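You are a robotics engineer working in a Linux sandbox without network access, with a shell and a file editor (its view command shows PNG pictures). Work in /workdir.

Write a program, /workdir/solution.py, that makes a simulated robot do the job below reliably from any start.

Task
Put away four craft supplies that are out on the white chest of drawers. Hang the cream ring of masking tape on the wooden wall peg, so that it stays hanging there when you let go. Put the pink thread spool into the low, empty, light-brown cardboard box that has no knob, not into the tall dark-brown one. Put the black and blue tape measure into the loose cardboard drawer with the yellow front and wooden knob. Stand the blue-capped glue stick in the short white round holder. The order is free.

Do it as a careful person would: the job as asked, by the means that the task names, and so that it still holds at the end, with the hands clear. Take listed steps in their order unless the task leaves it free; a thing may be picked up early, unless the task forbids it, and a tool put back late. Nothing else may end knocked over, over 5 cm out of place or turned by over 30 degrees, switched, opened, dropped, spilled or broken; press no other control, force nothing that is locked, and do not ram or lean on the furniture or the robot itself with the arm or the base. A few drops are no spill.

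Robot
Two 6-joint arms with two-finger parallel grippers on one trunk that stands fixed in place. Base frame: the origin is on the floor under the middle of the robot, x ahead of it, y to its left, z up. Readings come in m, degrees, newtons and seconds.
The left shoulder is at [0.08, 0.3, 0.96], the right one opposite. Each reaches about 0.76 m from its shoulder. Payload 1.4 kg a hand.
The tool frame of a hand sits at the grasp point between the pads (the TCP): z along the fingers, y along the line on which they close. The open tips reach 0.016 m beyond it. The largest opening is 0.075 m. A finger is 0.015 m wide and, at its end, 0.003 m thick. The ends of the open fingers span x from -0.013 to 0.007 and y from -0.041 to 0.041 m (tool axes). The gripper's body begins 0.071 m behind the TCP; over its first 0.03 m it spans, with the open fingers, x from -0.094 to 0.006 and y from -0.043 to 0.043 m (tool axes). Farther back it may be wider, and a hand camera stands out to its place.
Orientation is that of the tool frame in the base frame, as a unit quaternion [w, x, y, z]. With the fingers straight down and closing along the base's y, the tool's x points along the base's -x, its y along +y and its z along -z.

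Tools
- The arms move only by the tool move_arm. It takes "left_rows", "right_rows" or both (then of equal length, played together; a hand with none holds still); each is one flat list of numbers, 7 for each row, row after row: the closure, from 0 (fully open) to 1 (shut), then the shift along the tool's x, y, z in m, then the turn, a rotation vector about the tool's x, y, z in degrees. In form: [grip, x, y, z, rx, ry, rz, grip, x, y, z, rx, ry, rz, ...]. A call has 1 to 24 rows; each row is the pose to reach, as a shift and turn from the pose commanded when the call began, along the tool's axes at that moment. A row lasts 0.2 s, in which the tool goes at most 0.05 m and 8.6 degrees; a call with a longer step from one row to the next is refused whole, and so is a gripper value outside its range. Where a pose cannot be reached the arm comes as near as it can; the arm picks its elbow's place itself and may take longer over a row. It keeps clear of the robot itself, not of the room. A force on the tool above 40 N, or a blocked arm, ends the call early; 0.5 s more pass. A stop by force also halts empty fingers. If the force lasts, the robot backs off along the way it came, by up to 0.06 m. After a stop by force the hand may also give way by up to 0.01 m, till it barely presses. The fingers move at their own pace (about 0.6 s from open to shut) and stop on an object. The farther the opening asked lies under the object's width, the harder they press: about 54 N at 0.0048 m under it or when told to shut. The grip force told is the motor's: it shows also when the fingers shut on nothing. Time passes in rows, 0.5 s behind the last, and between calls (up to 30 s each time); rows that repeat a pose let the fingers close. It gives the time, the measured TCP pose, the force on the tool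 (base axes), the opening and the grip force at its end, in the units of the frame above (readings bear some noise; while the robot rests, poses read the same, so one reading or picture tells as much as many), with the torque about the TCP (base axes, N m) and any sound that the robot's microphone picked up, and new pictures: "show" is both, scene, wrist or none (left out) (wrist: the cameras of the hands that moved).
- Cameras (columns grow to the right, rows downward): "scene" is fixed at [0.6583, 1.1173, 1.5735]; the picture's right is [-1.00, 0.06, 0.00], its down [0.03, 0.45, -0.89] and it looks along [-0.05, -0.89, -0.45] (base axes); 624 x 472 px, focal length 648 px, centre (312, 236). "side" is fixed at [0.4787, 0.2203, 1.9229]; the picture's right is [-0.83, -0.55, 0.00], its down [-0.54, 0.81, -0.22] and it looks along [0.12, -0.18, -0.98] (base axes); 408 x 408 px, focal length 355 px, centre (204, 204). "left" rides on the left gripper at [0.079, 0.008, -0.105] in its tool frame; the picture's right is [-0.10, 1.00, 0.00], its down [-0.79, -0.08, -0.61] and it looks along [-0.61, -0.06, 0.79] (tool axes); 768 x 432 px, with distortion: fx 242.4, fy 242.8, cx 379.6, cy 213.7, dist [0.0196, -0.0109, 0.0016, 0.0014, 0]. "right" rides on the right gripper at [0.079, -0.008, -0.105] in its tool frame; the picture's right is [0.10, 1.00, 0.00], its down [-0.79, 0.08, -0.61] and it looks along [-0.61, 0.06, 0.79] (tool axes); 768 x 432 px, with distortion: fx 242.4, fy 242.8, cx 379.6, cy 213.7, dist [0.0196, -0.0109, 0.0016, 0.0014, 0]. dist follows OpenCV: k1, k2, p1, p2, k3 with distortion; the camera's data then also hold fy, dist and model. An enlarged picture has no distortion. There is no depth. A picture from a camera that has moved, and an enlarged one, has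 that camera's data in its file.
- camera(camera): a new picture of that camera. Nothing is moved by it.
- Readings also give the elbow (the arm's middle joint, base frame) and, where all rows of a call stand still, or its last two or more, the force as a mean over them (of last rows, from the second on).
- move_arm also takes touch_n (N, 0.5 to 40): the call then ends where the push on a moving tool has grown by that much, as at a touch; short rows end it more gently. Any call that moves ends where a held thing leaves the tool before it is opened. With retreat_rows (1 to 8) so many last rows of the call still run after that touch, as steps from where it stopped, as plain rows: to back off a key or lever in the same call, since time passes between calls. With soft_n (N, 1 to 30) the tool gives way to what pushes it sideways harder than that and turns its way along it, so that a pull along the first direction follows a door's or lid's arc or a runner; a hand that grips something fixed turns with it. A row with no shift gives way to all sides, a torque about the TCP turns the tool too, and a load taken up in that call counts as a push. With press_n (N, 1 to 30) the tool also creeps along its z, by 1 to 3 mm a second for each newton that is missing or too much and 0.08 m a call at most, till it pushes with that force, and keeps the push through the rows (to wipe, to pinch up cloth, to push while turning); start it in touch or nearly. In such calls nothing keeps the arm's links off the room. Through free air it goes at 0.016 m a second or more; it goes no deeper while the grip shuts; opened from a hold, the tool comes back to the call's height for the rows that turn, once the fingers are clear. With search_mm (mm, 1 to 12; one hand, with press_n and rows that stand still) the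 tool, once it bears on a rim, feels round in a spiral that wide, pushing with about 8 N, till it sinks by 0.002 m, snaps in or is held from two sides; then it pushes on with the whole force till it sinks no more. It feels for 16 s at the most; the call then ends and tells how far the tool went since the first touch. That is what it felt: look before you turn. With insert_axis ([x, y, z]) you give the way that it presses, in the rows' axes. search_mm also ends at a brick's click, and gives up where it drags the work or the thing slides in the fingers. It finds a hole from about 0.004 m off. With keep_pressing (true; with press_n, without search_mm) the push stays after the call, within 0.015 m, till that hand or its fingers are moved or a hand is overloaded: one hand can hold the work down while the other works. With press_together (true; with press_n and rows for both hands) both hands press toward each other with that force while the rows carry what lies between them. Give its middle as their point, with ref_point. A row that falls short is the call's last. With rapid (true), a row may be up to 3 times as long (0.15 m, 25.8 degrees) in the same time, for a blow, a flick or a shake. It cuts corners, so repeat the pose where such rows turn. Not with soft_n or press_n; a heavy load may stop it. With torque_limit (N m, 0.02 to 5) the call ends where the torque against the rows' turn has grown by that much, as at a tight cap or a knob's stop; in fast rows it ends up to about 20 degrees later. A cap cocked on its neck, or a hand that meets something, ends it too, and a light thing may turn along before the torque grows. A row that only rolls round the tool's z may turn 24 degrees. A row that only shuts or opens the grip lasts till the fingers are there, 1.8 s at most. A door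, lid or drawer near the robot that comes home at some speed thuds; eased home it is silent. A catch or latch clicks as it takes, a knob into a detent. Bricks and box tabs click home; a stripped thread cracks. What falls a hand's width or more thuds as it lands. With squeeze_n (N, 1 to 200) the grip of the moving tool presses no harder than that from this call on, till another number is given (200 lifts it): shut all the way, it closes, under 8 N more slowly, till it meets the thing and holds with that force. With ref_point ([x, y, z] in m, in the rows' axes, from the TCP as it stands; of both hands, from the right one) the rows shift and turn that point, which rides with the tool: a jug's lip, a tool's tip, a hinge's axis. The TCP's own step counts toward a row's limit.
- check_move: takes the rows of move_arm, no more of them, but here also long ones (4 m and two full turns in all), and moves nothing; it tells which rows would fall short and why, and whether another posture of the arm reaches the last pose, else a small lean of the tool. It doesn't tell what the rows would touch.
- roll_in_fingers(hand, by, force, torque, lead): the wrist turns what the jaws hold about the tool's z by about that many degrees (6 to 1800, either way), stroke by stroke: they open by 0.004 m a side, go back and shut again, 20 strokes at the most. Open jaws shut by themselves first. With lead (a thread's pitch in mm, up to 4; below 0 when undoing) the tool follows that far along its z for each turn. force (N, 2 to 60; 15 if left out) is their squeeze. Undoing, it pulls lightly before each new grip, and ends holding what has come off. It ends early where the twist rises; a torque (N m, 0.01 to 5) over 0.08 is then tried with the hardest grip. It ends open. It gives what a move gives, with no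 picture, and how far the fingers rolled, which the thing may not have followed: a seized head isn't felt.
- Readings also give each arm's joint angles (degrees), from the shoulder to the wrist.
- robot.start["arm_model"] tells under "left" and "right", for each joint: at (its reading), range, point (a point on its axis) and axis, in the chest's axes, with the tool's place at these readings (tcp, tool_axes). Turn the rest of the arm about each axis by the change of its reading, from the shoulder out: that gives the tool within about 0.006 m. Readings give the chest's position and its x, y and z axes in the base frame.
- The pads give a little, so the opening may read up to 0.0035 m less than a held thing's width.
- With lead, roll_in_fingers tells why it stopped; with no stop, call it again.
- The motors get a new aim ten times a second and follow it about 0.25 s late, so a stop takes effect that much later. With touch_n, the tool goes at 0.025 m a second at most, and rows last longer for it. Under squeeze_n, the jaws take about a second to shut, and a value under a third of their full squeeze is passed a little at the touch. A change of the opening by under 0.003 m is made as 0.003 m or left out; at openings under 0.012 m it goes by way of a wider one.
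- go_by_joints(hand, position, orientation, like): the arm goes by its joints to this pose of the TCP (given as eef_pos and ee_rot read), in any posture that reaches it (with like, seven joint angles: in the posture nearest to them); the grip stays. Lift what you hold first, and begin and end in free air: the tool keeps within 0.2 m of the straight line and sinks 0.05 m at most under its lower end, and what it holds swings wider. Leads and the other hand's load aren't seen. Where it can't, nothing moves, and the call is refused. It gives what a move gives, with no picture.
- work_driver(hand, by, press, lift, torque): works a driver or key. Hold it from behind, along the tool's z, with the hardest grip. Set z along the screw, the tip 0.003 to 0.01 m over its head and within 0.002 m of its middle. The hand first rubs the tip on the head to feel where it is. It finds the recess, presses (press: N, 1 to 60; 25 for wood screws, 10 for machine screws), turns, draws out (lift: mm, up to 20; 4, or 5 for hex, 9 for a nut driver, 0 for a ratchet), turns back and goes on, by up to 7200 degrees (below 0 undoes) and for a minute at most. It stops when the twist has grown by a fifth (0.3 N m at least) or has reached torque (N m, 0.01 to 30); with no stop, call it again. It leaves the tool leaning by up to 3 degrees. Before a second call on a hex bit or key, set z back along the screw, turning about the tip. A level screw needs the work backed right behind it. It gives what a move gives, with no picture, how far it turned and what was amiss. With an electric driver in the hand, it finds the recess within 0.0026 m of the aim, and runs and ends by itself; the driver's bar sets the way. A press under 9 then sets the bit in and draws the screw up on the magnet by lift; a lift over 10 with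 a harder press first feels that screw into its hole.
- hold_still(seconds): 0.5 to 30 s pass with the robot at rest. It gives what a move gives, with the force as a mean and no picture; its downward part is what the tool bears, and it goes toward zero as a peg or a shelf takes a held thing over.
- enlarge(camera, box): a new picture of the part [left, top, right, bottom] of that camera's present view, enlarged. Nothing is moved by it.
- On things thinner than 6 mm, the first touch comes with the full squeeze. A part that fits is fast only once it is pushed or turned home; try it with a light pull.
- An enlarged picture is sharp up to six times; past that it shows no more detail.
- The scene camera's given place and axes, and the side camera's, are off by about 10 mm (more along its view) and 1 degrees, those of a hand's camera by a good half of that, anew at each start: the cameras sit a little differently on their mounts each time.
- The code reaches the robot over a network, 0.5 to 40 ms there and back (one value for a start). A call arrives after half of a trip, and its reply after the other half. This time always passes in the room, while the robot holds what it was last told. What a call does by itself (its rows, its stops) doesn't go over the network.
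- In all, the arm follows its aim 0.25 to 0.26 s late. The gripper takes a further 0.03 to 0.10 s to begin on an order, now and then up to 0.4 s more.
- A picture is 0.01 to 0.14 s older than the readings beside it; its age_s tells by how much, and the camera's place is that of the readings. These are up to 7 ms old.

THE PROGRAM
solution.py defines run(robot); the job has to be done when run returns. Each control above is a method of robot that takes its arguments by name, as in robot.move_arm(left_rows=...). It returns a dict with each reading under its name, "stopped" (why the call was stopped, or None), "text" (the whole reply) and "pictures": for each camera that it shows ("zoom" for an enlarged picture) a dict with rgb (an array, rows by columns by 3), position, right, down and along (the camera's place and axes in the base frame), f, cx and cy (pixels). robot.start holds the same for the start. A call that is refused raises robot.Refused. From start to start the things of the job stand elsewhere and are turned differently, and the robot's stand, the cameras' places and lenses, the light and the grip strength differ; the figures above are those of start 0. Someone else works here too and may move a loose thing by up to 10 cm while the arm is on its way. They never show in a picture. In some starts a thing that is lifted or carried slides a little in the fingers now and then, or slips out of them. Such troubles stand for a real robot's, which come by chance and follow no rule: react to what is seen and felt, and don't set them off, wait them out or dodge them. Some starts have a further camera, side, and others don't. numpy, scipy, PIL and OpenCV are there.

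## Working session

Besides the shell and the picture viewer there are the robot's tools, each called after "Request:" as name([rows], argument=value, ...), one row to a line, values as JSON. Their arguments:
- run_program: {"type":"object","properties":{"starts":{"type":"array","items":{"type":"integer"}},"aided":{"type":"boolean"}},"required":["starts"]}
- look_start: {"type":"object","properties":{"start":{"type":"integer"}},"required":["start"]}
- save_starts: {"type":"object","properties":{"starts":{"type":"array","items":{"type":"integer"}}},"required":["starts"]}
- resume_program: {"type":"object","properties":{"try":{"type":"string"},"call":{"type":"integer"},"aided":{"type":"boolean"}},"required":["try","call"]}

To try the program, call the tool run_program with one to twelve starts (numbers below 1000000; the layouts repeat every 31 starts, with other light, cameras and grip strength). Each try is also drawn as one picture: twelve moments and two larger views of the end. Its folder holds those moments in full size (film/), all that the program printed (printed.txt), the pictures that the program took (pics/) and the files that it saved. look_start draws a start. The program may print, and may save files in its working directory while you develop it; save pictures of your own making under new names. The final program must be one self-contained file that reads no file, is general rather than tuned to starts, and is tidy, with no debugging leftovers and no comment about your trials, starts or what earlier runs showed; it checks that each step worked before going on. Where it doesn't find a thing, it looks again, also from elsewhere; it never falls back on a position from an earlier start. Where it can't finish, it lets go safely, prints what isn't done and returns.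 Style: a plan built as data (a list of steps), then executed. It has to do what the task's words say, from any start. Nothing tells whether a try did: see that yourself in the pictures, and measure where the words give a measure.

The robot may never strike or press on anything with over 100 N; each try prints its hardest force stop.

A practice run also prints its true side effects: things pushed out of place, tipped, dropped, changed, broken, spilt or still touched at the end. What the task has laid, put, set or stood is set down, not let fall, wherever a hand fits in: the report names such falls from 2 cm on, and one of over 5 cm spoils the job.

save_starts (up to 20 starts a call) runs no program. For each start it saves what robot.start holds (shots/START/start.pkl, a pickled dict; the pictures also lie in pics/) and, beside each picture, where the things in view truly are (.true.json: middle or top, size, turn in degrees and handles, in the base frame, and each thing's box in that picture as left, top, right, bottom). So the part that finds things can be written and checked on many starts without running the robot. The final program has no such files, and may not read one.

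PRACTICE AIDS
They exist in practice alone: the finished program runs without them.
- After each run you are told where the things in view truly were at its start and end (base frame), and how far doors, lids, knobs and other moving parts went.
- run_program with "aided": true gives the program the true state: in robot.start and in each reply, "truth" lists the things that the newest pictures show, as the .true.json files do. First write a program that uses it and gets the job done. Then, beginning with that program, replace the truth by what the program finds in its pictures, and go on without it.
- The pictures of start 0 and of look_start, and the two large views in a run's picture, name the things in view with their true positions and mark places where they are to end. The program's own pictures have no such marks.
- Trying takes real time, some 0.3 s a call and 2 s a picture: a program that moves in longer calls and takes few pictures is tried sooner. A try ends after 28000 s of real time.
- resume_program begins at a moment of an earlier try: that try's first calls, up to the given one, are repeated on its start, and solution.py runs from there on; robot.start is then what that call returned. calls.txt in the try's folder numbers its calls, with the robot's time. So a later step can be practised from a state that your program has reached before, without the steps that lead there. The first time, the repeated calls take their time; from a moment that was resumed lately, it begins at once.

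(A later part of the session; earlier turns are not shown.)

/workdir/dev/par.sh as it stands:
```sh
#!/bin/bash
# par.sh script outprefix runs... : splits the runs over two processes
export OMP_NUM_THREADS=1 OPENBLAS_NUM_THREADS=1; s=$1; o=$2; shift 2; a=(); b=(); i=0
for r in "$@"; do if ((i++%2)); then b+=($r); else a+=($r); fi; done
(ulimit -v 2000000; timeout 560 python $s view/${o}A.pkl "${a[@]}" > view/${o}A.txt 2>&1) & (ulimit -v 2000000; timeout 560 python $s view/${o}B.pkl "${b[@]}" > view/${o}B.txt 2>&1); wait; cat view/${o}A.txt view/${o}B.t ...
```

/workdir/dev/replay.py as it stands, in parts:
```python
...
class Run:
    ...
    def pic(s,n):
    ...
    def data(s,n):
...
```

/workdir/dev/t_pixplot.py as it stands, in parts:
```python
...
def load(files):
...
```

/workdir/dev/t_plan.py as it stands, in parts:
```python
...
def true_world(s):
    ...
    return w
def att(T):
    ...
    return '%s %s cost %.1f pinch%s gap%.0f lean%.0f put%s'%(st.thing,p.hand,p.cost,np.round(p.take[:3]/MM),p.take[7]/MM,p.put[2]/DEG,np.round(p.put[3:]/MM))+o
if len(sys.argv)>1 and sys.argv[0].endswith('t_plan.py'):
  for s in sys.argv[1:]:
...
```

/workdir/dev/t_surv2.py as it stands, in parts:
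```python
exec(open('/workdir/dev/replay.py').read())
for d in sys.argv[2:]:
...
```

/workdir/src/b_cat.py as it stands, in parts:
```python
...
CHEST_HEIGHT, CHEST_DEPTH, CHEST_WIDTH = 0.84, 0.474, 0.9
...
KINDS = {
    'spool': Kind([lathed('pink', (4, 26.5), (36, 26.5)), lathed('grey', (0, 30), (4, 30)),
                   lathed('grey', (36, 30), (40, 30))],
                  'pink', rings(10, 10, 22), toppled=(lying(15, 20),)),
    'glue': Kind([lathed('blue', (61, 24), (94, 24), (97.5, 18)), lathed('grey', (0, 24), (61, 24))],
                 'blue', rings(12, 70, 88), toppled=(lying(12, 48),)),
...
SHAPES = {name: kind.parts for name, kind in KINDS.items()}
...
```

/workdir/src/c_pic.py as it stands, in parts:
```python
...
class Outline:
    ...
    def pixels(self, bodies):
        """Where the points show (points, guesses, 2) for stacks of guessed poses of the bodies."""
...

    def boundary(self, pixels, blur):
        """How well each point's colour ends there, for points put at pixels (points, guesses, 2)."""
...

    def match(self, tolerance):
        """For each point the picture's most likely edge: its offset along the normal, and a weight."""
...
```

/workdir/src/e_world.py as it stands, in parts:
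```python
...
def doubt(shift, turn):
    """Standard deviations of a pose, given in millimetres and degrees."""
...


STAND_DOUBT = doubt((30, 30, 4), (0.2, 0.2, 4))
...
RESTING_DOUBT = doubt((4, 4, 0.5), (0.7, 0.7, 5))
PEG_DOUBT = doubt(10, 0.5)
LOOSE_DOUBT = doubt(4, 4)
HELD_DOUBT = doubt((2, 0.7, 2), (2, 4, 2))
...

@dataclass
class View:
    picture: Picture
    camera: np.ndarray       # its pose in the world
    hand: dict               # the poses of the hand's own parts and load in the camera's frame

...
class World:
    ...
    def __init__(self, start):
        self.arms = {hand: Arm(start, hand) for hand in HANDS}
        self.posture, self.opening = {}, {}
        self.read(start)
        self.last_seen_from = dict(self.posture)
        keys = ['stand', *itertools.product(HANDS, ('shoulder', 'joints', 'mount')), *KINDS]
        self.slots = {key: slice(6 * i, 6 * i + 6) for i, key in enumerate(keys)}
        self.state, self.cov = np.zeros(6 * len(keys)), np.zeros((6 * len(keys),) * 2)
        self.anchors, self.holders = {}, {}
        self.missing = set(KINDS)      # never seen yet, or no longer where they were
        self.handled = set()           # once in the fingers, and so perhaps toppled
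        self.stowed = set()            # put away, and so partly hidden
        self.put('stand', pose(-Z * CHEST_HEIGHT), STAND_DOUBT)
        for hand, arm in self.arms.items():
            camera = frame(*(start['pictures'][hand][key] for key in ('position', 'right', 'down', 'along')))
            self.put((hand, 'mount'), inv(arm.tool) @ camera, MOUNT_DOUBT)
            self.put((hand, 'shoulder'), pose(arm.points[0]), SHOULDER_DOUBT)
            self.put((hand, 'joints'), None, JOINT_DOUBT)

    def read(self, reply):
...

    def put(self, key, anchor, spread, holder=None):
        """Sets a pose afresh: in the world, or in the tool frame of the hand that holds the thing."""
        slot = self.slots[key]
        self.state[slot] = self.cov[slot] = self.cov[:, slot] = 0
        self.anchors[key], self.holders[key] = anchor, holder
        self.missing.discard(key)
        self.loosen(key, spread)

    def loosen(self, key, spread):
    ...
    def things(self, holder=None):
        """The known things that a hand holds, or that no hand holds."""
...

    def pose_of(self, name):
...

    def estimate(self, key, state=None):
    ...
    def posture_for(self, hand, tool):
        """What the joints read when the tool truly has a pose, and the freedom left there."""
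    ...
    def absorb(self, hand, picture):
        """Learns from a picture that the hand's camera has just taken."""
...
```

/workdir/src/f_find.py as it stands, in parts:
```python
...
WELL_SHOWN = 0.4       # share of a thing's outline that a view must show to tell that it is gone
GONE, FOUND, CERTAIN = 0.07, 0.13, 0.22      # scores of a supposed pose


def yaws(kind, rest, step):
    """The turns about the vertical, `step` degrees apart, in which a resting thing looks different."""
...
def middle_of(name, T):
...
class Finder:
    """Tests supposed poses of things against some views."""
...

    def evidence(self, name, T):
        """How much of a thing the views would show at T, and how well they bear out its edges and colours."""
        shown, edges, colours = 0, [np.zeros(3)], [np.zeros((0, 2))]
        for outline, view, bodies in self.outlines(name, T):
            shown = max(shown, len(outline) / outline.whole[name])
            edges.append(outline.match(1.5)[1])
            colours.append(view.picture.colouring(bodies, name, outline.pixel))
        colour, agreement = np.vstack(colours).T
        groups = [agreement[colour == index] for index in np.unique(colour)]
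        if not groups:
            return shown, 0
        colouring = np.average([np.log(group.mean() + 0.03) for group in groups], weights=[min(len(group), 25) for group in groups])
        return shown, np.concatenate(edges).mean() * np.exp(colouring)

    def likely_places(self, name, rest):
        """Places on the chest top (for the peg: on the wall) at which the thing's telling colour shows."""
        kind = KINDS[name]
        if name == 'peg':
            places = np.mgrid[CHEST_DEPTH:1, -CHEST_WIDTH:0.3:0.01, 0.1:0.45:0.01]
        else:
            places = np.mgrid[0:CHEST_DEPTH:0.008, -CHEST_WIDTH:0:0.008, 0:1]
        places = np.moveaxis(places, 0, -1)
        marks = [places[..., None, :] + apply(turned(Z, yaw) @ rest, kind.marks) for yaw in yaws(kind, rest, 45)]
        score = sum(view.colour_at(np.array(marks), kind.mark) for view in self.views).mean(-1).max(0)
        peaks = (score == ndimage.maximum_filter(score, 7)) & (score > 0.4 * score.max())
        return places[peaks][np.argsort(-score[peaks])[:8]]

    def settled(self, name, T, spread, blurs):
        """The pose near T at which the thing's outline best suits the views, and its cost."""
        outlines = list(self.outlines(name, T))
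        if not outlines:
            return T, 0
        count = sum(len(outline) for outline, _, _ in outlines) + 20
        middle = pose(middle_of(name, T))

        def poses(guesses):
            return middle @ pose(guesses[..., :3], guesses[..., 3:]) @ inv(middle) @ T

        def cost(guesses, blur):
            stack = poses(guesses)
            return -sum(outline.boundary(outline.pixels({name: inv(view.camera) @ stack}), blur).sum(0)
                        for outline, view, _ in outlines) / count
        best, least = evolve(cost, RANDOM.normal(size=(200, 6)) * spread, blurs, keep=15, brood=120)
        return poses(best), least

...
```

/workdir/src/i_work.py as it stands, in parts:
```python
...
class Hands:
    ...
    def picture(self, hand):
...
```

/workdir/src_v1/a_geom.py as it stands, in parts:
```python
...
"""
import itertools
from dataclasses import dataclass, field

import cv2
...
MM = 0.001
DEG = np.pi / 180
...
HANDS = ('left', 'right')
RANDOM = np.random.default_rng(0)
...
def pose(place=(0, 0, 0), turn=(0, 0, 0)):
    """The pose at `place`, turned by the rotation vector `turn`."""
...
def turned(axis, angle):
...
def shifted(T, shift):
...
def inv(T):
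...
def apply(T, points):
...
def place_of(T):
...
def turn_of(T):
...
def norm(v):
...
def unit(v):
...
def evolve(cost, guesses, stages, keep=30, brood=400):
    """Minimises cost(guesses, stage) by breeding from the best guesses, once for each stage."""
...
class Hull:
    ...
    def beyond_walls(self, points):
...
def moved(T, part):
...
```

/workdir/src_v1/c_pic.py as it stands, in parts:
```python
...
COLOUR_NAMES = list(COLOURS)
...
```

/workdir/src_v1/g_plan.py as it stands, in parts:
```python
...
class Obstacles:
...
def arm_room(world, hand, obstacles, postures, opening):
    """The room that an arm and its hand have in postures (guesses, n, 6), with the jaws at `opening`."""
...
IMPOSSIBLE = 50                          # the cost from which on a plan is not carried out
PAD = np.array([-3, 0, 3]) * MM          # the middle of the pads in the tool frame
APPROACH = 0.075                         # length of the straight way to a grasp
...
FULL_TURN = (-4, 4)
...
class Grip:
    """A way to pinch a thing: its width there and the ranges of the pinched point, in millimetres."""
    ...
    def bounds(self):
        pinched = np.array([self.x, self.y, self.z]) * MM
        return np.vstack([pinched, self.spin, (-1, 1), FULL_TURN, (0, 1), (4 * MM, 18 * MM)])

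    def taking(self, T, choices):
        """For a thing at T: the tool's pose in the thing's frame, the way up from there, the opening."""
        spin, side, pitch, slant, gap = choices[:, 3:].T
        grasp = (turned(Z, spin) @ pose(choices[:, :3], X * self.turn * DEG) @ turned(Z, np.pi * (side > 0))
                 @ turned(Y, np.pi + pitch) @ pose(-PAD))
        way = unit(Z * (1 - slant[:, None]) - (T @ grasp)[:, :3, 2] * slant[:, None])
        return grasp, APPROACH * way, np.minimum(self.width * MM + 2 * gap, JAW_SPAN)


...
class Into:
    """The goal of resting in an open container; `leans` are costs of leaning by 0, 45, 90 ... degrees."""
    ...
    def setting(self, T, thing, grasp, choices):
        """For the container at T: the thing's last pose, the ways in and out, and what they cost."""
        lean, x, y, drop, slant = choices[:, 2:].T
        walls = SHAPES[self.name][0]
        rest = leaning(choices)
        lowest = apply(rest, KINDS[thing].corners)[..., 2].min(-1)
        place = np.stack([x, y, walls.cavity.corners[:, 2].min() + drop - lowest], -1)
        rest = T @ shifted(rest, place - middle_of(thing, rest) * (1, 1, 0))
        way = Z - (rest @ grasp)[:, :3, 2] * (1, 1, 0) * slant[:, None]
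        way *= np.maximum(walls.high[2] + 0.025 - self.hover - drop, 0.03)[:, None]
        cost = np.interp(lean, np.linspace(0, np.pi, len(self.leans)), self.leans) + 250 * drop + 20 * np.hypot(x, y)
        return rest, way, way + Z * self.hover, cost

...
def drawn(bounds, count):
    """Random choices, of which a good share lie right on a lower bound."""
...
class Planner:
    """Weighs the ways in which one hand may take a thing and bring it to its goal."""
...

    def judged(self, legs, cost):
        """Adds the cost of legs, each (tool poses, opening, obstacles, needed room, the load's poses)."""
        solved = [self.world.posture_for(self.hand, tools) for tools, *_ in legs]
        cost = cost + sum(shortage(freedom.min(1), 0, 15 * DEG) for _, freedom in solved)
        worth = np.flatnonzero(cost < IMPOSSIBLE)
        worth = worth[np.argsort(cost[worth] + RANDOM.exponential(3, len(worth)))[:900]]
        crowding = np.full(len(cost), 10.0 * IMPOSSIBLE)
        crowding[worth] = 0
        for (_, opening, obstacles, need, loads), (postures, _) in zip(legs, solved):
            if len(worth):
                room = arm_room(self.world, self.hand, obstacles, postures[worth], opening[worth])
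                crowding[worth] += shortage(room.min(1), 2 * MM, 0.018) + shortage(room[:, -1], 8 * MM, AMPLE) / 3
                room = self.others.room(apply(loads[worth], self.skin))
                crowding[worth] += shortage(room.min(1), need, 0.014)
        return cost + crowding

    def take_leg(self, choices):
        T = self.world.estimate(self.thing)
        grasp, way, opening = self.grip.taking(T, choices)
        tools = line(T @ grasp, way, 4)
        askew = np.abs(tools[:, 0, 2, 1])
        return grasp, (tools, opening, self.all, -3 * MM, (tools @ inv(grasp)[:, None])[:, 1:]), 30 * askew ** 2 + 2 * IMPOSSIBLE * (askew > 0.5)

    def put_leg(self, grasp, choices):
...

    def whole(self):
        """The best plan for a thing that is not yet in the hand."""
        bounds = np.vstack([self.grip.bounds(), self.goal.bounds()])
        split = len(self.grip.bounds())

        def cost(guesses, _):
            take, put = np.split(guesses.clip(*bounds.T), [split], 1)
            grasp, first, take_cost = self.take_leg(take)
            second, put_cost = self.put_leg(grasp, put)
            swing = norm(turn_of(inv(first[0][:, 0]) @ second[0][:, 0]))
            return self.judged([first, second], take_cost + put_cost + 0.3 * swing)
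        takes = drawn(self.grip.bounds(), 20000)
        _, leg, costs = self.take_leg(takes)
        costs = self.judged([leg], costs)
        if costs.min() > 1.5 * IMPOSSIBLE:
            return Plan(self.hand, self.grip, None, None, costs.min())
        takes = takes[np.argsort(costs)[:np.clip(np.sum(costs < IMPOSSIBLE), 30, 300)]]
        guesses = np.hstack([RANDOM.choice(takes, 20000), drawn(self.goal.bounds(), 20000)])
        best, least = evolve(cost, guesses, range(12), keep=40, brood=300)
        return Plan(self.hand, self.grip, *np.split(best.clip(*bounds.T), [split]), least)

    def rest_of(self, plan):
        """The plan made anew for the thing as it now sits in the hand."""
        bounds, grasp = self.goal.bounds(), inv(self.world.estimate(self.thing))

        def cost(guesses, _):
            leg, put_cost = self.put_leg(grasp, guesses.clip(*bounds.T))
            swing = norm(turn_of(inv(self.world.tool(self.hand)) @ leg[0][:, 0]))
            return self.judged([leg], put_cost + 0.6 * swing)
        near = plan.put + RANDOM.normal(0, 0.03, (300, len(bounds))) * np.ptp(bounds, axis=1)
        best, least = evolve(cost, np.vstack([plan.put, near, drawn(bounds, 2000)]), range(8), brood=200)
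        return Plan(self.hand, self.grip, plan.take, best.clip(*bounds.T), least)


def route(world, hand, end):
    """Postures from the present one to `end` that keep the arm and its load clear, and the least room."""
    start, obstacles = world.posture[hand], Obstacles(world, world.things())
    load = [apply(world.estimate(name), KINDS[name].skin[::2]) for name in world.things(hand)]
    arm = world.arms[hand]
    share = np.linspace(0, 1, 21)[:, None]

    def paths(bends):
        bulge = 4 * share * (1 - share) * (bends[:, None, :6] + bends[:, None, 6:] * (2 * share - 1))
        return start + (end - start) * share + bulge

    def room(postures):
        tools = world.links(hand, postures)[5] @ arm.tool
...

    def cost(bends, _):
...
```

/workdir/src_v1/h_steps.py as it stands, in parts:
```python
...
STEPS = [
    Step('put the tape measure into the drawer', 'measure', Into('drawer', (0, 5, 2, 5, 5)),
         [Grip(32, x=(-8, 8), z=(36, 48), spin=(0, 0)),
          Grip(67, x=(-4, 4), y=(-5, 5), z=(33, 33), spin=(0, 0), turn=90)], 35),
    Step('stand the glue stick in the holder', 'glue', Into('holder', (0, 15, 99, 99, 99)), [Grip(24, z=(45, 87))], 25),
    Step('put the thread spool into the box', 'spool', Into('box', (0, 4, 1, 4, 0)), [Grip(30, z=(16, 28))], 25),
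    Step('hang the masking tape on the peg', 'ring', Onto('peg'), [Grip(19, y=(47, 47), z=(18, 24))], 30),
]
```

```bash
cd /workdir && python - <<'E'
def sub(f,a,b):
    s=open(f).read(); assert s.count(a)==1,(f,a,s.count(a)); open(f,'w').write(s.replace(a,b))
s=open('src/f_find.py').read()
a=s.index("    def evidence("); b=s.index("    def likely_places(")
s=s[:a]+'''    def evidence(self, name, T):
        """How much of a thing the views would show at T, and how well they bear out its edges and colours."""
        shown, edges, colours = 0, [(np.zeros(3), np.ones(3))], [np.zeros((0, 2))]
        for outline, view, bodies in self.outlines(name, T):
            shown = max(shown, len(outline) / outline.whole[name])
            edges.append((outline.match(1.5)[1], np.where(outline.inside == COLOUR_NAMES.index('grey'), 0.3, 1)))
            colours.append(view.picture.colouring(bodies, name, outline.pixel))
        colour, agreement = np.vstack(colours).T
        groups = [agreement[colour == index] for index in np.unique(colour)]
        if not groups:
            return 0, 0
        colouring = np.average([np.log(group.mean() + 0.03) for group in groups],
                               weights=[min(len(group), 25) for group in groups])
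        matches, weights = np.hstack(edges)
        return shown, np.average(matches, weights=weights) * np.exp(colouring)

'''+s[b:]
a=s.index("    def settled(")
s=s[:a]+'''    def settled(self, name, T, spread, blurs, axes=pose()):
        """The pose near T at which a thing's outline best suits the views, and its cost.

        The search spreads along and about `axes`.
        """
        outlines = list(self.outlines(name, T))
        if not outlines:
            return T, 0
        count = sum(len(outline) for outline, _, _ in outlines) + 20
        middle = shifted(axes, middle_of(name, T) - place_of(axes))

        def poses(guesses):
            return middle @ pose(guesses[..., :3], guesses[..., 3:]) @ inv(middle) @ T

        def cost(guesses, blur):
            stack = poses(guesses)
            return -sum(outline.boundary(outline.pixels({name: inv(view.camera) @ stack}), blur).sum(0)
                        for outline, view, _ in outlines) / count
        best, least = evolve(cost, RANDOM.normal(size=(200, 6)) * spread, blurs, keep=15, brood=120)
        return poses(best), least

    def best_near(self, name, T, spread, axes):
        """The best score and pose that a thing may have slid or tipped to from T."""
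        tries = []
        for share in (0.4, 1, 1):
            near, _ = self.settled(name, T, share * spread, (6, 4, 4, 2), axes)
            near, _ = self.settled(name, near, spread / 4, (2, 2, 1, 1, 1), axes)
            tries.append((self.evidence(name, near)[1], near))
        return max(tries, key=first)

    def leaning(self, name, T):
        return self.best_near(name, T, doubt(8, (15, 15, 10 if KINDS[name].repeats else 0)), T)

    def sightings(self, name):
        """Free resting poses at which a thing may be, each with its score, the best first."""
        kind, found = KINDS[name], []
        spread = doubt((3, 8, 8), 0) if name == 'peg' else doubt((8, 8, 0), (0, 0, 10))
        for rest in (pose(), *(kind.toppled if name in self.world.handled else ())):
            for place in self.likely_places(name, rest):
                tries = [self.settled(name, pose(place, Z * yaw) @ rest, spread, (3, 2)) for yaw in yaws(kind, rest, 30)]
                for T, _ in sorted(tries, key=lambda attempt: attempt[1])[:2]:
                    T, _ = self.settled(name, T, spread / 3, (2, 1, 1, 1))
                    found.append((self.evidence(name, T)[1], T))
        found.sort(key=first, reverse=True)
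        if name in self.world.handled and len(self.views) > 1:
            for score, T in found[:3]:
                better, T = self.leaning(name, T)
                found += [(better, T)] * int(better > 1.4 * score)
        return sorted((sighting for sighting in found if self.is_free(name, sighting[1])), key=first, reverse=True)

    def is_free(self, name, T):
        """Whether a thing at T would be clear of the others, or else wholly within one of them."""
        skin = apply(T, KINDS[name].skin)
        for other in set(self.world.things()) - self.world.missing - {name}:
            points = apply(inv(self.world.estimate(other)), skin)
            for part in SHAPES[other]:
                within = points[part.outer.distance(points) < -OVERLAP]
                if len(within) and not (part.cavity and name in self.world.handled
                                        and part.cavity.beyond_walls(within).max() < OVERLAP):
                    return False
        return skin[:, 2].min() > -2 * OVERLAP

    def find(self, names, needed, spread=RESTING_DOUBT):
        """Looks for things anywhere and enters those found, the surest first."""
        wanted = set(names)
        sightings = [(score, name, T) for name in sorted(wanted) for score, T in self.sightings(name)]
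        for score, name, T in sorted(sightings, key=first, reverse=True):
            if name in wanted and score > needed and self.is_free(name, T):
                self.world.put(name, T, PEG_DOUBT if name == 'peg' else spread)
                wanted.remove(name)

    def review(self, name):
        """Checks that a thing is still where it was, and follows it if it has been moved."""
        world, before = self.world, self.world.estimate(name)
        shown, score = self.evidence(name, before)
        lost, stowed = name in world.missing, name in world.stowed
        if score < (GONE if stowed else CERTAIN) and (lost or shown > WELL_SHOWN):
            for better, T in self.sightings(name):
                distance = norm(middle_of(name, T) - middle_of(name, before))
                if better > max(1.7 * score, CERTAIN if stowed or distance > 0.15 else FOUND):
                    return world.put(name, T, RESTING_DOUBT)
        if score > FOUND:
            world.missing.discard(name)
        elif score < GONE and shown > WELL_SHOWN and not stowed:
            world.missing.add(name)

    def follow_load(self, hand, name):
        """Follows a held thing that may have slid or swung between the pads."""
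        world, tool = self.world, self.world.tool(hand)
        score = self.evidence(name, world.pose_of(name))[1]
        better, T = self.best_near(name, world.pose_of(name), doubt((6, 0.3, 6), (1, 8, 1)), tool)
        if better > max(1.25 * score, FOUND):
            world.put(name, inv(tool) @ T, HELD_DOUBT, hand)

    def follow_released(self, name):
        """Follows a thing that may have tipped as it was let go, and marks it as missing if it doesn't show."""
        score = self.evidence(name, self.world.estimate(name))[1]
        better, T = self.leaning(name, self.world.estimate(name))
        if better > max(1.4 * score, FOUND):
            self.world.put(name, T, LOOSE_DOUBT)
        elif score < GONE:
            self.world.missing.add(name)
'''
s=s.replace("GONE, FOUND, CERTAIN = 0.07, 0.13, 0.22      # scores of a supposed pose\n","GONE, FOUND, CERTAIN = 0.07, 0.13, 0.22      # scores of a supposed pose\nOVERLAP = 4 * MM       # by which two things may seem to cut into each other\nfirst = operator.itemgetter(0)\n")
open('src/f_find.py','w').write(s)
sub('src/a_geom.py',"import itertools\nfrom dataclasses import dataclass, field","import itertools\nimport operator\nfrom dataclasses import dataclass")
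sub('src/e_world.py',"        self.missing.discard(key)\n","        self.missing.discard(key)\n        self.stowed.discard(key)\n")
E
cat > dev/t_follow.py <<'E'
exec(open('/workdir/dev/replay.py').read())
out=[]; rng=np.random.default_rng(1)
for d in sys.argv[2:]:
    R=Run(d)
    for n in R.looks:
        w=R.world(-n); h=R.data(n)[0]
        for k in w.things(h):
            p=R.pic(n)[1]; w.missing=set(); E=w.estimate(k); tool=w.tool(h); g=tool[:3,:3].T@-Z*(1,0,1); g=unit(g)
            for sl,ro in((0,0),(4,0),(8,0),(14,0),(0,10),(6,20)):
                D=pose(-g*sl*MM+PAD,Y*ro*DEG*rng.choice([-1,1]))@pose(-PAD); w.put(k,D@E,HELD_DOUBT/2,h)
                v=w.absorb(h,p); Finder(w,[v]).follow_load(h,k); G=w.estimate(k)
                ax=2 if not KINDS[k].repeats else 0
                out.append((d,n,k,sl,ro,norm(middle_of(k,G)-middle_of(k,E))/MM,np.degrees(np.arccos((G[:3,ax]@E[:3,ax]).clip(-1,1)))))
                w=R.world(-n); w.missing=set()
pickle.dump(out,open(sys.argv[1],'wb'))
E
cat > dev/t_follow2.py <<'E'
import pickle,numpy as np
D=sum([pickle.load(open(f,'rb')) for f in('view/gA.pkl','view/gB.pkl')],[])
for k in dict.fromkeys(d[2] for d in D):
    print(k,*['| %s: %s mm %s deg'%(c,np.percentile([d[5] for d in D if d[2]==k and d[3:5]==c],(50,90,100)).round().astype(int),np.percentile([d[6] for d in D if d[2]==k and d[3:5]==c],(50,90,100)).round().astype(int)) for c in dict.fromkeys(d[3:5] for d in D)])
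E
time dev/par.sh dev/t_follow.py g 008_start2 008_start32 008_start39 008_start4; python dev/t_follow2.py
```

```text
measure | (0, 0): [0 1 1] mm [0 0 0] deg | (4, 0): [3 4 5] mm [1 2 2] deg | (8, 0): [3 7 8] mm [ 4 11 25] deg | (14, 0): [ 1  4 14] mm [ 6 11 18] deg | (0, 10): [1 2 2] mm [11 11 12] deg | (6, 20): [1 5 7] mm [10 21 37] deg
glue | (0, 0): [0 1 1] mm [0 1 1] deg | (4, 0): [4 5 5] mm [2 3 3] deg | (8, 0): [ 8  8 15] mm [ 5 10 20] deg | (14, 0): [ 4  9 12] mm [ 3 17 22] deg | (0, 10): [5 6 7] mm [11 11 12] deg | (6, 20): [ 6  9 14] mm [ 7 26 27] deg
spool | (0, 0): [0 1 5] mm [0 1 5] deg | (4, 0): [ 3  3 16] mm [3 3 4] deg | (8, 0): [5 6 9] mm [5 7 9] deg | (14, 0): [ 3 13 36] mm [ 4  9 35] deg | (0, 10): [ 2  9 10] mm [ 7 10 11] deg | (6, 20): [ 5  7 10] mm [ 6 20 21] deg
ring | (0, 0): [0 1 1] mm [0 1 1] deg | (4, 0): [1 2 2] mm [1 1 1] deg | (8, 0): [1 3 4] mm [1 2 2] deg | (14, 0): [1 2 3] mm [0 2 2] deg | (0, 10): [2 3 3] mm [1 3 3] deg | (6, 20): [1 2 2] mm [1 2 3] deg
real	2m9.540s
user	4m15.611s
sys	0m0.709s
```

```bash
cd /workdir && python - <<'E'
def sub(f,a,b):
    s=open(f).read(); assert s.count(a)==1,(f,a,s.count(a)); open(f,'w').write(s.replace(a,b))
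sub('src/g_plan.py','''@dataclass
class Plan:
    hand: str
    grip: Grip
''','''class Aside:
    """The goal of resting on the bare chest top, best upright or with its head toward the robot."""
    name, hover = 'chest', 0.018

    def bounds(self):
        return np.array([FULL_TURN, FULL_TURN, (-1, 1), (0.06, 0.3), (-0.44, -0.06)])

    def setting(self, T, thing, grasp, choices):
        kind = KINDS[thing]
        yaw, spin, toppled = choices[:, :3].T
        rests = np.array([pose(), *kind.toppled])[(toppled > 0) * len(kind.toppled)]
        rest = T @ pose(np.pad(choices[:, 3:], ((0, 0), (0, 1))), np.outer(yaw, Z)) @ rests
        rest = rest @ turned(Z, np.pi * (spin > 0) if kind.repeats else spin)
        way = np.tile(0.05 * Z, (len(rest), 1))
        return rest, way, way + Z * self.hover, (toppled > 0) * (8 + 6 * rest[:, 0, 2])


ASIDE = Aside()


@dataclass
class Plan:
    hand: str
    thing: str
    goal: object
    grip: Grip
''')
s=open('src/g_plan.py').read()
s=s.replace("Plan(self.hand, self.grip, ","self.plan(")
s=s.replace('''    def judged(self, legs, cost):''','''    def plan(self, take, put, cost):
        return Plan(self.hand, self.thing, self.goal, self.grip, take, put, cost)

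    def judged(self, legs, cost):''')
a=s.index("    def rest_of("); b=s.index("def route(")
s=s[:a]+'''    def rest_of(self, plan):
        """The plan made anew for the thing as it now sits in the hand."""
        bounds, grasp = self.goal.bounds(), inv(self.world.estimate(self.thing))

        def cost(guesses, _):
            leg, put_cost = self.put_leg(grasp, guesses.clip(*bounds.T))
            swing = norm(turn_of(inv(self.world.tool(self.hand)) @ leg[0][:, 0]))
            return self.judged([leg], put_cost + 0.6 * swing)
        guesses = drawn(bounds, 5000)
        if plan.goal is self.goal:
            guesses[:300] = plan.put + RANDOM.normal(0, 0.03, (300, len(bounds))) * np.ptp(bounds, axis=1)
            guesses[0] = plan.put
        best, least = evolve(cost, guesses, range(8), brood=200)
        return self.plan(plan.take, best.clip(*bounds.T), least)


'''+s[b:]
s=s.replace("""        return grasp, (tools, opening, self.all, -3 * MM, (tools @ inv(grasp)[:, None])[:, 1:]), 30 * askew ** 2 + 2 * IMPOSSIBLE * (askew > 0.5)
""","""        cost = 30 * askew ** 2 + 2 * IMPOSSIBLE * (askew > 0.5) + norm(way[:, :2]) / APPROACH
        return grasp, (tools, opening, self.all, -3 * MM, (tools @ inv(grasp)[:, None])[:, 1:]), cost
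""")
open('src/g_plan.py','w').write(s)
sub('src/e_world.py',"keys = ['stand', *itertools","keys = ['chest', 'stand', *itertools")
sub('src/e_world.py',"        self.put('stand', pose(-Z * CHEST_HEIGHT), STAND_DOUBT)\n","        self.put('chest', pose(), doubt(0, 0))\n        self.put('stand', pose(-Z * CHEST_HEIGHT), STAND_DOUBT)\n")
E
cat > dev/t_stress.py <<'E'
__name__='x'; exec(open('/workdir/dev/t_plan.py').read().split("if len(sys.argv)>1")[0])
mode=os.environ.get('MODE','lie'); N=int(os.environ.get('N',3)); things=os.environ.get('TH','measure,glue,spool,ring').split(','); out=[]
def best(w,st,goal): return min([Planner(w,h,st.thing,goal,g).whole() for h in HANDS for g in st.grips],key=lambda p:p.cost)
for s in sys.argv[2:]:
    w=true_world(s); rng=np.random.default_rng(int(s))
    for st in STEPS:
        k=st.thing; T0=w.estimate(k); res=''
        if k in things and (mode!='lie' or KINDS[k].toppled):
          for i in range(N):
            for _ in range(1000):
                a=rng.uniform(0,7); u=np.array([np.cos(a),np.sin(a),0])
                if mode=='lie': T=pose(place_of(T0)+u*{'glue':0.055,'spool':0.03,'measure':0.04}[k]+rng.normal(0,0.008,3)*(1,1,0),Z*(a+(np.pi/2 if k=='measure' else 0)+rng.normal(0,0.3)))@KINDS[k].toppled[0]
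                else: T=pose(place_of(T0)+u*rng.uniform(0.04,0.1))@turned(Z,rng.uniform(-.5,.5))@shifted(T0,-place_of(T0))
                sk=apply(T,KINDS[k].skin); oth=[n for n in w.things() if n!=k]
                room=min(p.outer.distance(apply(inv(w.estimate(n)),sk)).min() for n in oth for p in SHAPES[n]); c=middle_of(k,T)
                if room>(0 if mode=='lie' else 0.015) and c[0]>0.02 and c[1]<-0.02 and (mode=='lie' or (sk[:,0].min()>0.01 and sk[:,1].max()<-0.01)): break
            w.put(k,T,doubt(1,1)); t0=time.time(); p=best(w,st,st.goal); r='%.0f'%p.cost
            if p.cost>=IMPOSSIBLE:
                p2=best(w,st,st.goal); r+=',%.0f'%p2.cost
                if p2.cost>=IMPOSSIBLE: r+=',aside%.0f'%best(w,st,ASIDE).cost; out.append((s,k,T))
            elif p.put[5:6].sum()>0.015: r+='d%.0f'%(p.put[5]/MM)
            res+=' [%.0f,%.0f a%.0f r%.0f] %s;'%(c[0]/MM,c[1]/MM,np.degrees(np.arctan2(T[1,2],T[0,2])),room/MM,r)
          print(s,k,res,flush=True)
        G=w.estimate(st.goal.name); w.put(k,shifted(G@turned(Y,-np.pi/2),(-.03,0,-.032)) if k=='ring' else shifted(G,Z*0.003),doubt(1,1))
pickle.dump(out,open(sys.argv[1],'wb'))
E
time MODE=lie N=4 dev/par.sh dev/t_stress.py s 9 0 1 3
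```

```text
9 measure  [113,-70 a9 r10] 62,61,aside12; [115,-43 a-8 r11] 63,10; [44,-60 a-151 r25] 8; [95,-67 a-18 r20] 10;
9 glue  [32,-259 a111 r15] 70,68,aside61; [114,-300 a-14 r32] 95,91,aside92; [41,-247 a93 r5] 83,86,aside84; [62,-251 a78 r7] 95,93,aside93;
9 spool  [176,-282 a-43 r14] 101,107,aside76; [126,-227 a140 r6] 93,93,aside92; [175,-238 a33 r33] 89,88,aside87; [136,-283 a-118 r50] 80,77,aside77;
1 measure  [59,-66 a-139 r30] 10; [45,-40 a175 r51] 11d16; [115,-91 a-66 r3] 13d16; [49,-55 a177 r36] 11d21;
1 glue  [154,-290 a-106 r26] 79,81,aside77; [146,-308 a-66 r19] 106,105,aside101; [157,-215 a58 r24] 89,87,aside88; [178,-250 a18 r49] 115,115,aside116;
1 spool  [287,-346 a-20 r14] 88,88,aside88; [237,-353 a-140 r24] 86,86,aside89; [279,-352 a-29 r4] 89,89,aside89; [300,-345 a-22 r17] 89,89,aside87;
0 measure  [61,-83 a-114 r4] 122,70,aside70; [122,-38 a-16 r6] 124,130,aside123; [122,-47 a27 r3] 12; [30,-39 a158 r37] 9;
0 glue  [56,-355 a-80 r1] 102,104,aside118; [28,-330 a-126 r55] 13d26; [83,-245 a49 r6] 112,110,aside109; [64,-344 a-128 r18] 92,87,aside91;
0 spool  [148,-269 a-76 r45] 102,105,aside105; [170,-222 a74 r23] 142,135,aside141; [122,-268 a-170 r55] 82,76,aside71; [186,-231 a43 r35] 90,94,aside90;
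3 measure  [98,-25 a27 r33] 11; [29,-49 a-129 r29] 9; [45,-38 a139 r32] 8; [126,-37 a20 r3] 14d17;
3 glue  [62,-425 a-52 r14] 100,93,aside88; [35,-337 a85 r33] 78,79,aside79; [31,-330 a45 r51] 90,91,aside92; [73,-434 a-65 r7] 92,90,aside91;
3 spool  [293,-199 a71 r34] 125,128,aside122; [280,-243 a-143 r12] 98,91,aside92; [274,-267 a-114 r6] 101,91,aside88; [287,-210 a92 r31] 148,156,aside169;
real	2m6.578s
user	3m28.008s
sys	0m12.273s
```

```bash
cd /workdir && python - <<'E'
def sub(f,a,b):
    s=open(f).read(); assert s.count(a)==1,(f,a,s.count(a)); open(f,'w').write(s.replace(a,b))
f='src/g_plan.py'
sub(f,"(0, 1), (4 * MM, 18 * MM)])","(0, 1), (4 * MM, 18 * MM), (0, 7 * MM)])")
sub(f,"spin, side, pitch, slant, gap = choices[:, 3:].T","spin, side, pitch, slant, gap, toward_tips = choices[:, 3:].T")
sub(f,"@ pose(-PAD))","@ pose(-PAD - np.outer(toward_tips, Z)))")
sub(f,"+ norm(way[:, :2]) / APPROACH","+ norm(way[:, :2]) / APPROACH + 600 * choices[:, -1]")
E
time MODE=lie N=4 dev/par.sh dev/t_stress.py s 9 0 1 3
```

```text
9 measure  [113,-70 a9 r10] 74,14; [115,-43 a-8 r11] 13; [44,-60 a-151 r25] 10; [95,-67 a-18 r20] 8;
9 glue  [32,-259 a111 r15] 67,71,aside62; [114,-300 a-14 r32] 74,80,aside75; [41,-247 a93 r5] 83,78,aside70; [62,-251 a78 r7] 74,75,aside64;
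9 spool  [176,-282 a-43 r14] 68,68,aside75; [126,-227 a140 r6] 103,73,aside69; [175,-238 a33 r33] 17d20; [136,-283 a-118 r50] 72,69,aside10;
1 measure  [59,-66 a-139 r30] 13d19; [45,-40 a175 r51] 11d16; [115,-91 a-66 r3] 13d17; [49,-55 a177 r36] 12d22;
1 glue  [154,-290 a-106 r26] 77,99,aside15; [146,-308 a-66 r19] 82,76,aside74; [157,-215 a58 r24] 16d25; [178,-250 a18 r49] 77,77,aside135;
1 spool  [287,-346 a-20 r14] 79,95,aside21; [237,-353 a-140 r24] 15d24; [279,-352 a-29 r4] 76,95,aside83; [300,-345 a-22 r17] 72,69,aside79;
0 measure  [61,-83 a-114 r4] 123,72,aside64; [122,-38 a-16 r6] 119,112,aside128; [122,-47 a27 r3] 12; [30,-39 a158 r37] 10;
0 glue  [56,-355 a-80 r1] 79,76,aside79; [28,-330 a-126 r55] 15d26; [83,-245 a49 r6] 85,81,aside76; [64,-344 a-128 r18] 78,82,aside84;
0 spool  [148,-269 a-76 r45] 95,85,aside102; [170,-222 a74 r23] 98,103,aside113; [122,-268 a-170 r55] 20d24; [186,-231 a43 r35] 100,91,aside80;
3 measure  [98,-25 a27 r33] 9; [29,-49 a-129 r29] 60,62,aside7; [45,-38 a139 r32] 11d15; [126,-37 a20 r3] 13;
3 glue  [62,-425 a-52 r14] 16d23; [35,-337 a85 r33] 15d30; [31,-330 a45 r51] 15d27; [73,-434 a-65 r7] 13d15;
3 spool  [293,-199 a71 r34] 113,100,aside121; [280,-243 a-143 r12] 77,132,aside67; [274,-267 a-114 r6] 83,78,aside74; [287,-210 a92 r31] 110,124,aside147;
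real	3m37.576s
user	5m8.685s
sys	0m18.345s
```

```bash
cd /workdir && cat > dev/t_why.py <<'E'
__name__='x'; exec(open('/workdir/dev/t_plan.py').read().split("if len(sys.argv)>1")[0])
F=sum([pickle.load(open(f,'rb')) for f in('view/sA.pkl','view/sB.pkl')],[]); worlds={}
for i,(s,k,T) in enumerate(F):
    if str(i%2) not in sys.argv[2:]: continue
    if s not in worlds: worlds[s]=true_world(s)
    w=copy.deepcopy(worlds[s]) if 0 else true_world(s)
    for st in STEPS:
        if st.thing==k: break
        w.put(st.thing,shifted(w.estimate(st.goal.name),Z*0.003),doubt(1,1))
    w.put(k,T,doubt(1,1)); res=[]
    for h in HANDS:
        for g in st.grips:
            P=Planner(w,h,k,st.goal,g); b=g.bounds()
            def cost(G,_):
                _,leg,c=P.take_leg(G.clip(*b.T)); return P.judged([leg],c)
            best,c=min((evolve(cost,drawn(b,20000),range(14),keep=40,brood=400) for _ in range(2)),key=lambda a:a[1]); res.append((c,h,P,best.clip(*b.T)))
    c,h,P,best=min(res,key=lambda a:a[0]); _,(tools,op,obs,_,loads),_=P.take_leg(best[None]); q,f=w.posture_for(h,tools)
    rooms={n:arm_room(w,h,Obstacles(w,[n],()),q,op).min() for n in w.things()}; rooms['fix']=arm_room(w,h,Obstacles(w,[]),q,op).min()
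    print(s,k,(middle_of(k,T)[:2]/MM).round(),'a%.0f'%np.degrees(np.arctan2(T[1,2],T[0,2])),h[0],'%.0f'%c,att(tools[0,0]).split('] ')[1],'askew%.0f free%.0f'%(np.degrees(np.arcsin(tools[0,0,2,1])),f.min()/DEG),{n:round(r/MM) for n,r in rooms.items() if r<0.006},flush=True)
E
import_copy=1; time dev/par.sh dev/t_why.py w 0 1
```

```text
9 glue [  32. -259.] a111 r 2 tilt9 az38 camz0.04 askew8 free17 {'drawer': 4, 'fix': 4}
9 glue [  41. -247.] a93 r 6 tilt35 az93 camz0.57 askew-0 free9 {'glue': 5, 'fix': 4}
9 spool [ 176. -282.] a-43 r 4 tilt12 az-25 camz0.20 askew-4 free11 {'drawer': 5, 'fix': 5}
9 spool [ 136. -283.] a-118 r 5 tilt10 az35 camz-0.16 askew-5 free11 {'spool': 6, 'holder': 5, 'fix': 5}
1 glue [ 146. -308.] a-66 r 7 tilt7 az18 camz0.01 askew-7 free12 {'glue': 5, 'holder': 5, 'fix': 5}
1 spool [ 287. -346.] a-20 r 6 tilt41 az-20 camz-0.65 askew-0 free15 {'spool': 6, 'box': 2, 'fix': 2}
1 spool [ 300. -345.] a-22 r 7 tilt47 az-22 camz-0.73 askew1 free11 {'spool': 5, 'box': 5, 'fix': 4}
0 measure [122. -38.] a-16 r 107 tilt58 az74 camz-0.85 askew-0 free7 {'measure': 4, 'ring': -3, 'drawer': -13, 'fix': -12}
0 glue [  83. -245.] a49 l 11 tilt11 az-27 camz0.04 askew10 free3 {'glue': 5, 'drawer': 6, 'fix': 2}
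0 spool [ 148. -269.] a-76 r 72 tilt17 az35 camz-0.10 askew-16 free6 {'spool': 4, 'fix': -2}
0 spool [ 186. -231.] a43 r 7 tilt44 az42 camz-0.70 askew-1 free13 {'holder': 3, 'fix': 2}
3 spool [ 293. -199.] a71 r 97 tilt57 az65 camz-0.82 askew-10 free7 {'box': -5, 'fix': -10}
3 spool [ 274. -267.] a-114 r 66 tilt51 az68 camz-0.78 askew1 free13 {'box': -1, 'fix': -1}
9 glue [ 114. -300.] a-14 r 6 tilt13 az-12 camz-0.22 askew0 free18 {'glue': 6, 'fix': 5}
9 glue [  62. -251.] a78 r 6 tilt6 az81 camz-0.11 askew0 free12 {'drawer': 6, 'fix': 6}
9 spool [ 126. -227.] a140 r 7 tilt8 az44 camz-0.01 askew8 free7 {'drawer': 4, 'fix': 3}
1 glue [ 154. -290.] a-106 l 5 tilt38 az-105 camz0.61 askew-0 free17 {}
1 glue [ 178. -250.] a18 l 65 tilt29 az18 camz-0.49 askew0 free10 {'glue': 5, 'fix': -1}
1 spool [ 279. -352.] a-29 l 7 tilt48 az-29 camz-0.74 askew0 free21 {'box': 4, 'fix': 3}
0 measure [ 61. -83.] a-114 l 61 tilt28 az-24 camz-0.47 askew-0 free48 {'measure': 4, 'drawer': 0, 'fix': 1}
0 glue [  56. -355.] a-80 r 8 tilt7 az-43 camz0.10 askew-4 free10 {'glue': 4, 'holder': 6, 'fix': 4}
0 glue [  64. -344.] a-128 r 60 tilt11 az-39 camz0.00 askew-11 free7 {'glue': 5, 'holder': 3, 'fix': 2}
0 spool [ 170. -222.] a74 l 77 tilt20 az-30 camz0.08 askew-20 free3 {'spool': 3, 'drawer': -1, 'fix': -3}
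3 measure [ 29. -49.] a-129 l 2 tilt33 az-39 camz-0.54 askew-0 free49 {'measure': 5, 'fix': 5}
3 spool [ 280. -243.] a-143 r 60 tilt49 az37 camz-0.75 askew-0 free21 {'spool': 5, 'box': 1, 'fix': 1}
3 spool [ 287. -210.] a92 r 121 tilt46 az60 camz0.53 askew29 free8 {'spool': 3, 'box': -15, 'fix': -16}
real	1m0.220s
user	1m46.768s
sys	0m4.185s
```

```bash
cd /workdir && python - <<'E'
def sub(f,a,b):
    s=open(f).read(); assert s.count(a)==1,(f,a,s.count(a)); open(f,'w').write(s.replace(a,b))
s=open('src/g_plan.py').read()
a=s.index("    def whole(self):"); b=s.index("    def rest_of(")
s=s[:a]+'''    def takes(self):
        """A varied stock of choices by which the thing can be taken; it may be empty."""
        bounds, stock = self.grip.bounds(), []

        def cost(guesses, _):
            _, leg, costs = self.take_leg(guesses.clip(*bounds.T))
            costs = self.judged([leg], costs)
            stock.extend(guesses[costs < IMPOSSIBLE].clip(*bounds.T))
            return costs
        for side in (-1, 1, -1, 1):
            guesses = drawn(bounds, 10000)
            bounds[4] = guesses[:, 4] = side
            if evolve(cost, guesses, range(1))[1] > IMPOSSIBLE / 10:
                evolve(cost, guesses, range(9), brood=300)
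        return np.array(stock)

    def whole(self, takes):
        """The best plan for a thing that is not yet in the hand."""
        bounds = np.vstack([self.grip.bounds(), self.goal.bounds()])
        split = len(self.grip.bounds())

        def cost(guesses, _):
            take, put = np.split(guesses.clip(*bounds.T), [split], 1)
            grasp, taking, take_cost = self.take_leg(take)
            putting, put_cost = self.put_leg(grasp, put)
            swing = norm(turn_of(inv(taking[0][:, 0]) @ putting[0][:, 0]))
            return self.judged([taking, putting], take_cost + put_cost + 0.3 * swing)
        guesses = np.hstack([RANDOM.choice(takes, 20000), drawn(self.goal.bounds(), 20000)])
        best, least = evolve(cost, guesses, range(14), keep=40, brood=300)
        return self.plan(*np.split(best.clip(*bounds.T), [split]), least)

'''+s[b:]
s=s.replace("def route(world",'''def best_plan(world, thing, goals, grips):
    """The best way to bring a thing to the first of some goals that allows of one, if there is any."""
    stocks = [(hand, grip, Planner(world, hand, thing, None, grip).takes()) for hand in HANDS for grip in grips]
    for goal in goals:
        plans = [Planner(world, hand, thing, goal, grip).whole(takes) for hand, grip, takes in stocks if len(takes)]
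        plans = [plan for plan in plans if plan.cost < IMPOSSIBLE]
        if plans:
            return min(plans, key=lambda plan: plan.cost)


def route(world''')
open('src/g_plan.py','w').write(s)
sub('src/h_steps.py',"Into('box', (0, 4, 1, 4, 0)), [Grip(30, z=(16, 28))], 25),","Into('box', (0, 4, 1, 4, 0)),\n         [Grip(30, z=(14, 28)), Grip(40, x=(-6, 6), z=(20, 20), turn=90)], 25),")
s=open('dev/t_stress.py').read()
a=s.index("            w.put(k,T,doubt(1,1)); t0"); b=s.index("            res+=")
s=s[:a]+'''            w.put(k,T,doubt(1,1)); t0=time.time(); p=best_plan(w,k,[st.goal,st.goal,ASIDE],st.grips); r='NONE' if p is None else '%s%.0f'%('ASIDE'*(p.goal is ASIDE),p.cost)
            if p is None: out.append((s,k,T))
            elif p.put[5:6].sum()>0.015: r+='d%.0f'%(p.put[5]/MM)
            r+=' %.0fs'%(time.time()-t0)
'''+s[b:]
open('dev/t_stress.py','w').write(s)
E
time MODE=lie N=4 dev/par.sh dev/t_stress.py s 9 0 1 3
```

```text
9 measure  [113,-70 a9 r10] 11 14s; [115,-43 a-8 r11] 9 12s; [44,-60 a-151 r25] 9 11s; [95,-67 a-18 r20] 9 11s;
9 glue  [32,-259 a111 r15] 29d31 10s; [114,-300 a-14 r32] 19d31 13s; [41,-247 a93 r5] ASIDE8 21s; [62,-251 a78 r7] ASIDE12 19s;
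9 spool  [176,-282 a-43 r14] 12 13s; [126,-227 a140 r6] 18d16 13s; [175,-238 a33 r33] 14d20 12s; [136,-283 a-118 r50] 17d30 16s;
1 measure  [59,-66 a-139 r30] 10d16 7s; [45,-40 a175 r51] 12d20 9s; [115,-91 a-66 r3] 13d21 10s; [49,-55 a177 r36] 11 8s;
1 glue  [154,-290 a-106 r26] 18d31 14s; [146,-308 a-66 r19] ASIDE11 14s; [157,-215 a58 r24] 13d16 12s; [178,-250 a18 r49] ASIDE15 22s;
1 spool  [287,-346 a-20 r14] 14d19 14s; [237,-353 a-140 r24] 16d18 11s; [279,-352 a-29 r4] 14d16 14s; [300,-345 a-22 r17] 14d20 16s;
0 measure  [61,-83 a-114 r4] NONE 7s; [122,-38 a-16 r6] NONE 7s; [122,-47 a27 r3] 12 6s; [30,-39 a158 r37] 12 11s;
0 glue  [56,-355 a-80 r1] ASIDE16 20s; [28,-330 a-126 r55] 15 5s; [83,-245 a49 r6] ASIDE17 18s; [64,-344 a-128 r18] ASIDE13 15s;
0 spool  [148,-269 a-76 r45] ASIDE5 22s; [170,-222 a74 r23] NONE 10s; [122,-268 a-170 r55] 17d32 15s; [186,-231 a43 r35] 15d15 12s;
3 measure  [98,-25 a27 r33] 12d21 7s; [29,-49 a-129 r29] 13d22 5s; [45,-38 a139 r32] 9 9s; [126,-37 a20 r3] 12 8s;
3 glue  [62,-425 a-52 r14] 15d20 14s; [35,-337 a85 r33] 12d18 11s; [31,-330 a45 r51] 14d27 10s; [73,-434 a-65 r7] 13d18 17s;
3 spool  [293,-199 a71 r34] NONE 10s; [280,-243 a-143 r12] NONE 8s; [274,-267 a-114 r6] NONE 10s; [287,-210 a92 r31] NONE 10s;
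real	5m17.095s
user	9m16.966s
sys	0m20.147s
```

```bash
cd /workdir && python - <<'E'
def sub(f,a,b):
    s=open(f).read(); assert s.count(a)==1,(f,a,s.count(a)); open(f,'w').write(s.replace(a,b))
f='src/g_plan.py'
s=open(f).read()
a=s.index("def best_plan("); b=s.index("def route(")
s=s[:a]+'''def best_plan(world, thing, goal, grips, detour):
    """The best way to bring a thing to its goal, or at the extra cost `detour` to set it aside first."""
    stocks = [(hand, grip, Planner(world, hand, thing, goal, grip).takes()) for hand in HANDS for grip in grips]
    options = [(IMPOSSIBLE + detour, None)]
    for target, extra in ((goal, 0), (goal, 0), (ASIDE, detour)):
        if min(options, key=first)[0] > extra + 5:
            plans = [Planner(world, hand, thing, target, grip).whole(takes) for hand, grip, takes in stocks if len(takes)]
            options += [(plan.cost + extra, plan) for plan in plans if plan.cost < IMPOSSIBLE]
    return min(options, key=first)[1]


'''+s[b:]
open(f,'w').write(s)
sub(f,"""        cost = np.interp(lean, np.linspace(0, np.pi, len(self.leans)), self.leans) + 250 * drop + 20 * np.hypot(x, y)
""","""        cost = np.interp(lean, np.linspace(0, np.pi, len(self.leans)), self.leans) + 20 * np.hypot(x, y)
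        cost += np.interp(drop, (0, 0.014, 0.035), (0, 4, 25))
""")
sub('dev/t_stress.py',"best_plan(w,k,[st.goal,st.goal,ASIDE],st.grips)","best_plan(w,k,st.goal,st.grips,8)")
E
time MODE=move N=3 dev/par.sh dev/t_stress.py s 9 0 22 3
```

```text
9 measure  [104,-88 a0 r15] 2 12s; [103,-78 a0 r19] 2 11s; [102,-80 a0 r19] 2 12s;
9 glue  [99,-277 a0 r33] 1 10s; [114,-268 a0 r16] 2 11s; [61,-339 a0 r23] 3 14s;
9 spool  [142,-311 a0 r32] 6 15s; [143,-329 a0 r17] 11 23s; [85,-256 a0 r44] 4 9s;
9 ring  [274,-133 a0 r22] 2 5s; [212,-153 a0 r22] 1 7s; [274,-137 a0 r23] 1 5s;
22 measure  [66,-32 a0 r58] 2 11s; [117,-29 a0 r21] 2 11s; [54,-32 a0 r59] 1 12s;
22 glue  [85,-324 a0 r22] 2 12s; [153,-230 a0 r24] 3 8s; [121,-307 a0 r34] 2 11s;
22 spool  [149,-227 a0 r16] 5 14s; [260,-218 a0 r62] 3 10s; [246,-259 a0 r63] 4 10s;
22 ring  [266,-127 a0 r26] 1 6s; [248,-172 a0 r64] 1 6s; [224,-151 a0 r51] 1 5s;
0 measure  [100,-78 a0 r22] 2 11s; [104,-80 a0 r17] 2 11s; [110,-30 a0 r16] 1 11s;
0 glue  [50,-237 a0 r27] 3 10s; [28,-264 a0 r53] 2 10s; [112,-271 a0 r19] 2 10s;
0 spool  [186,-190 a0 r37] 6 20s; [170,-153 a0 r21] ASIDE2 17s; [198,-193 a0 r50] 6 14s;
0 ring  [248,-117 a0 r39] 4 7s; [259,-88 a0 r22] 4 6s; [217,-132 a0 r27] 4 9s;
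3 measure  [44,-61 a0 r20] 1 7s; [33,-52 a0 r24] 1 13s; [33,-47 a0 r28] 1 12s;
3 glue  [55,-356 a0 r18] 2 11s; [35,-469 a0 r63] 2 8s; [46,-436 a0 r33] 2 11s;
3 spool  [334,-173 a0 r52] NONE 9s; [350,-250 a0 r16] 7 16s; [270,-333 a0 r40] 2 8s;
3 ring  [245,-97 a0 r27] 1 7s; [223,-107 a0 r18] 1 8s; [254,-88 a0 r28] 1 8s;
real	4m16.372s
user	8m0.303s
sys	0m17.364s
```

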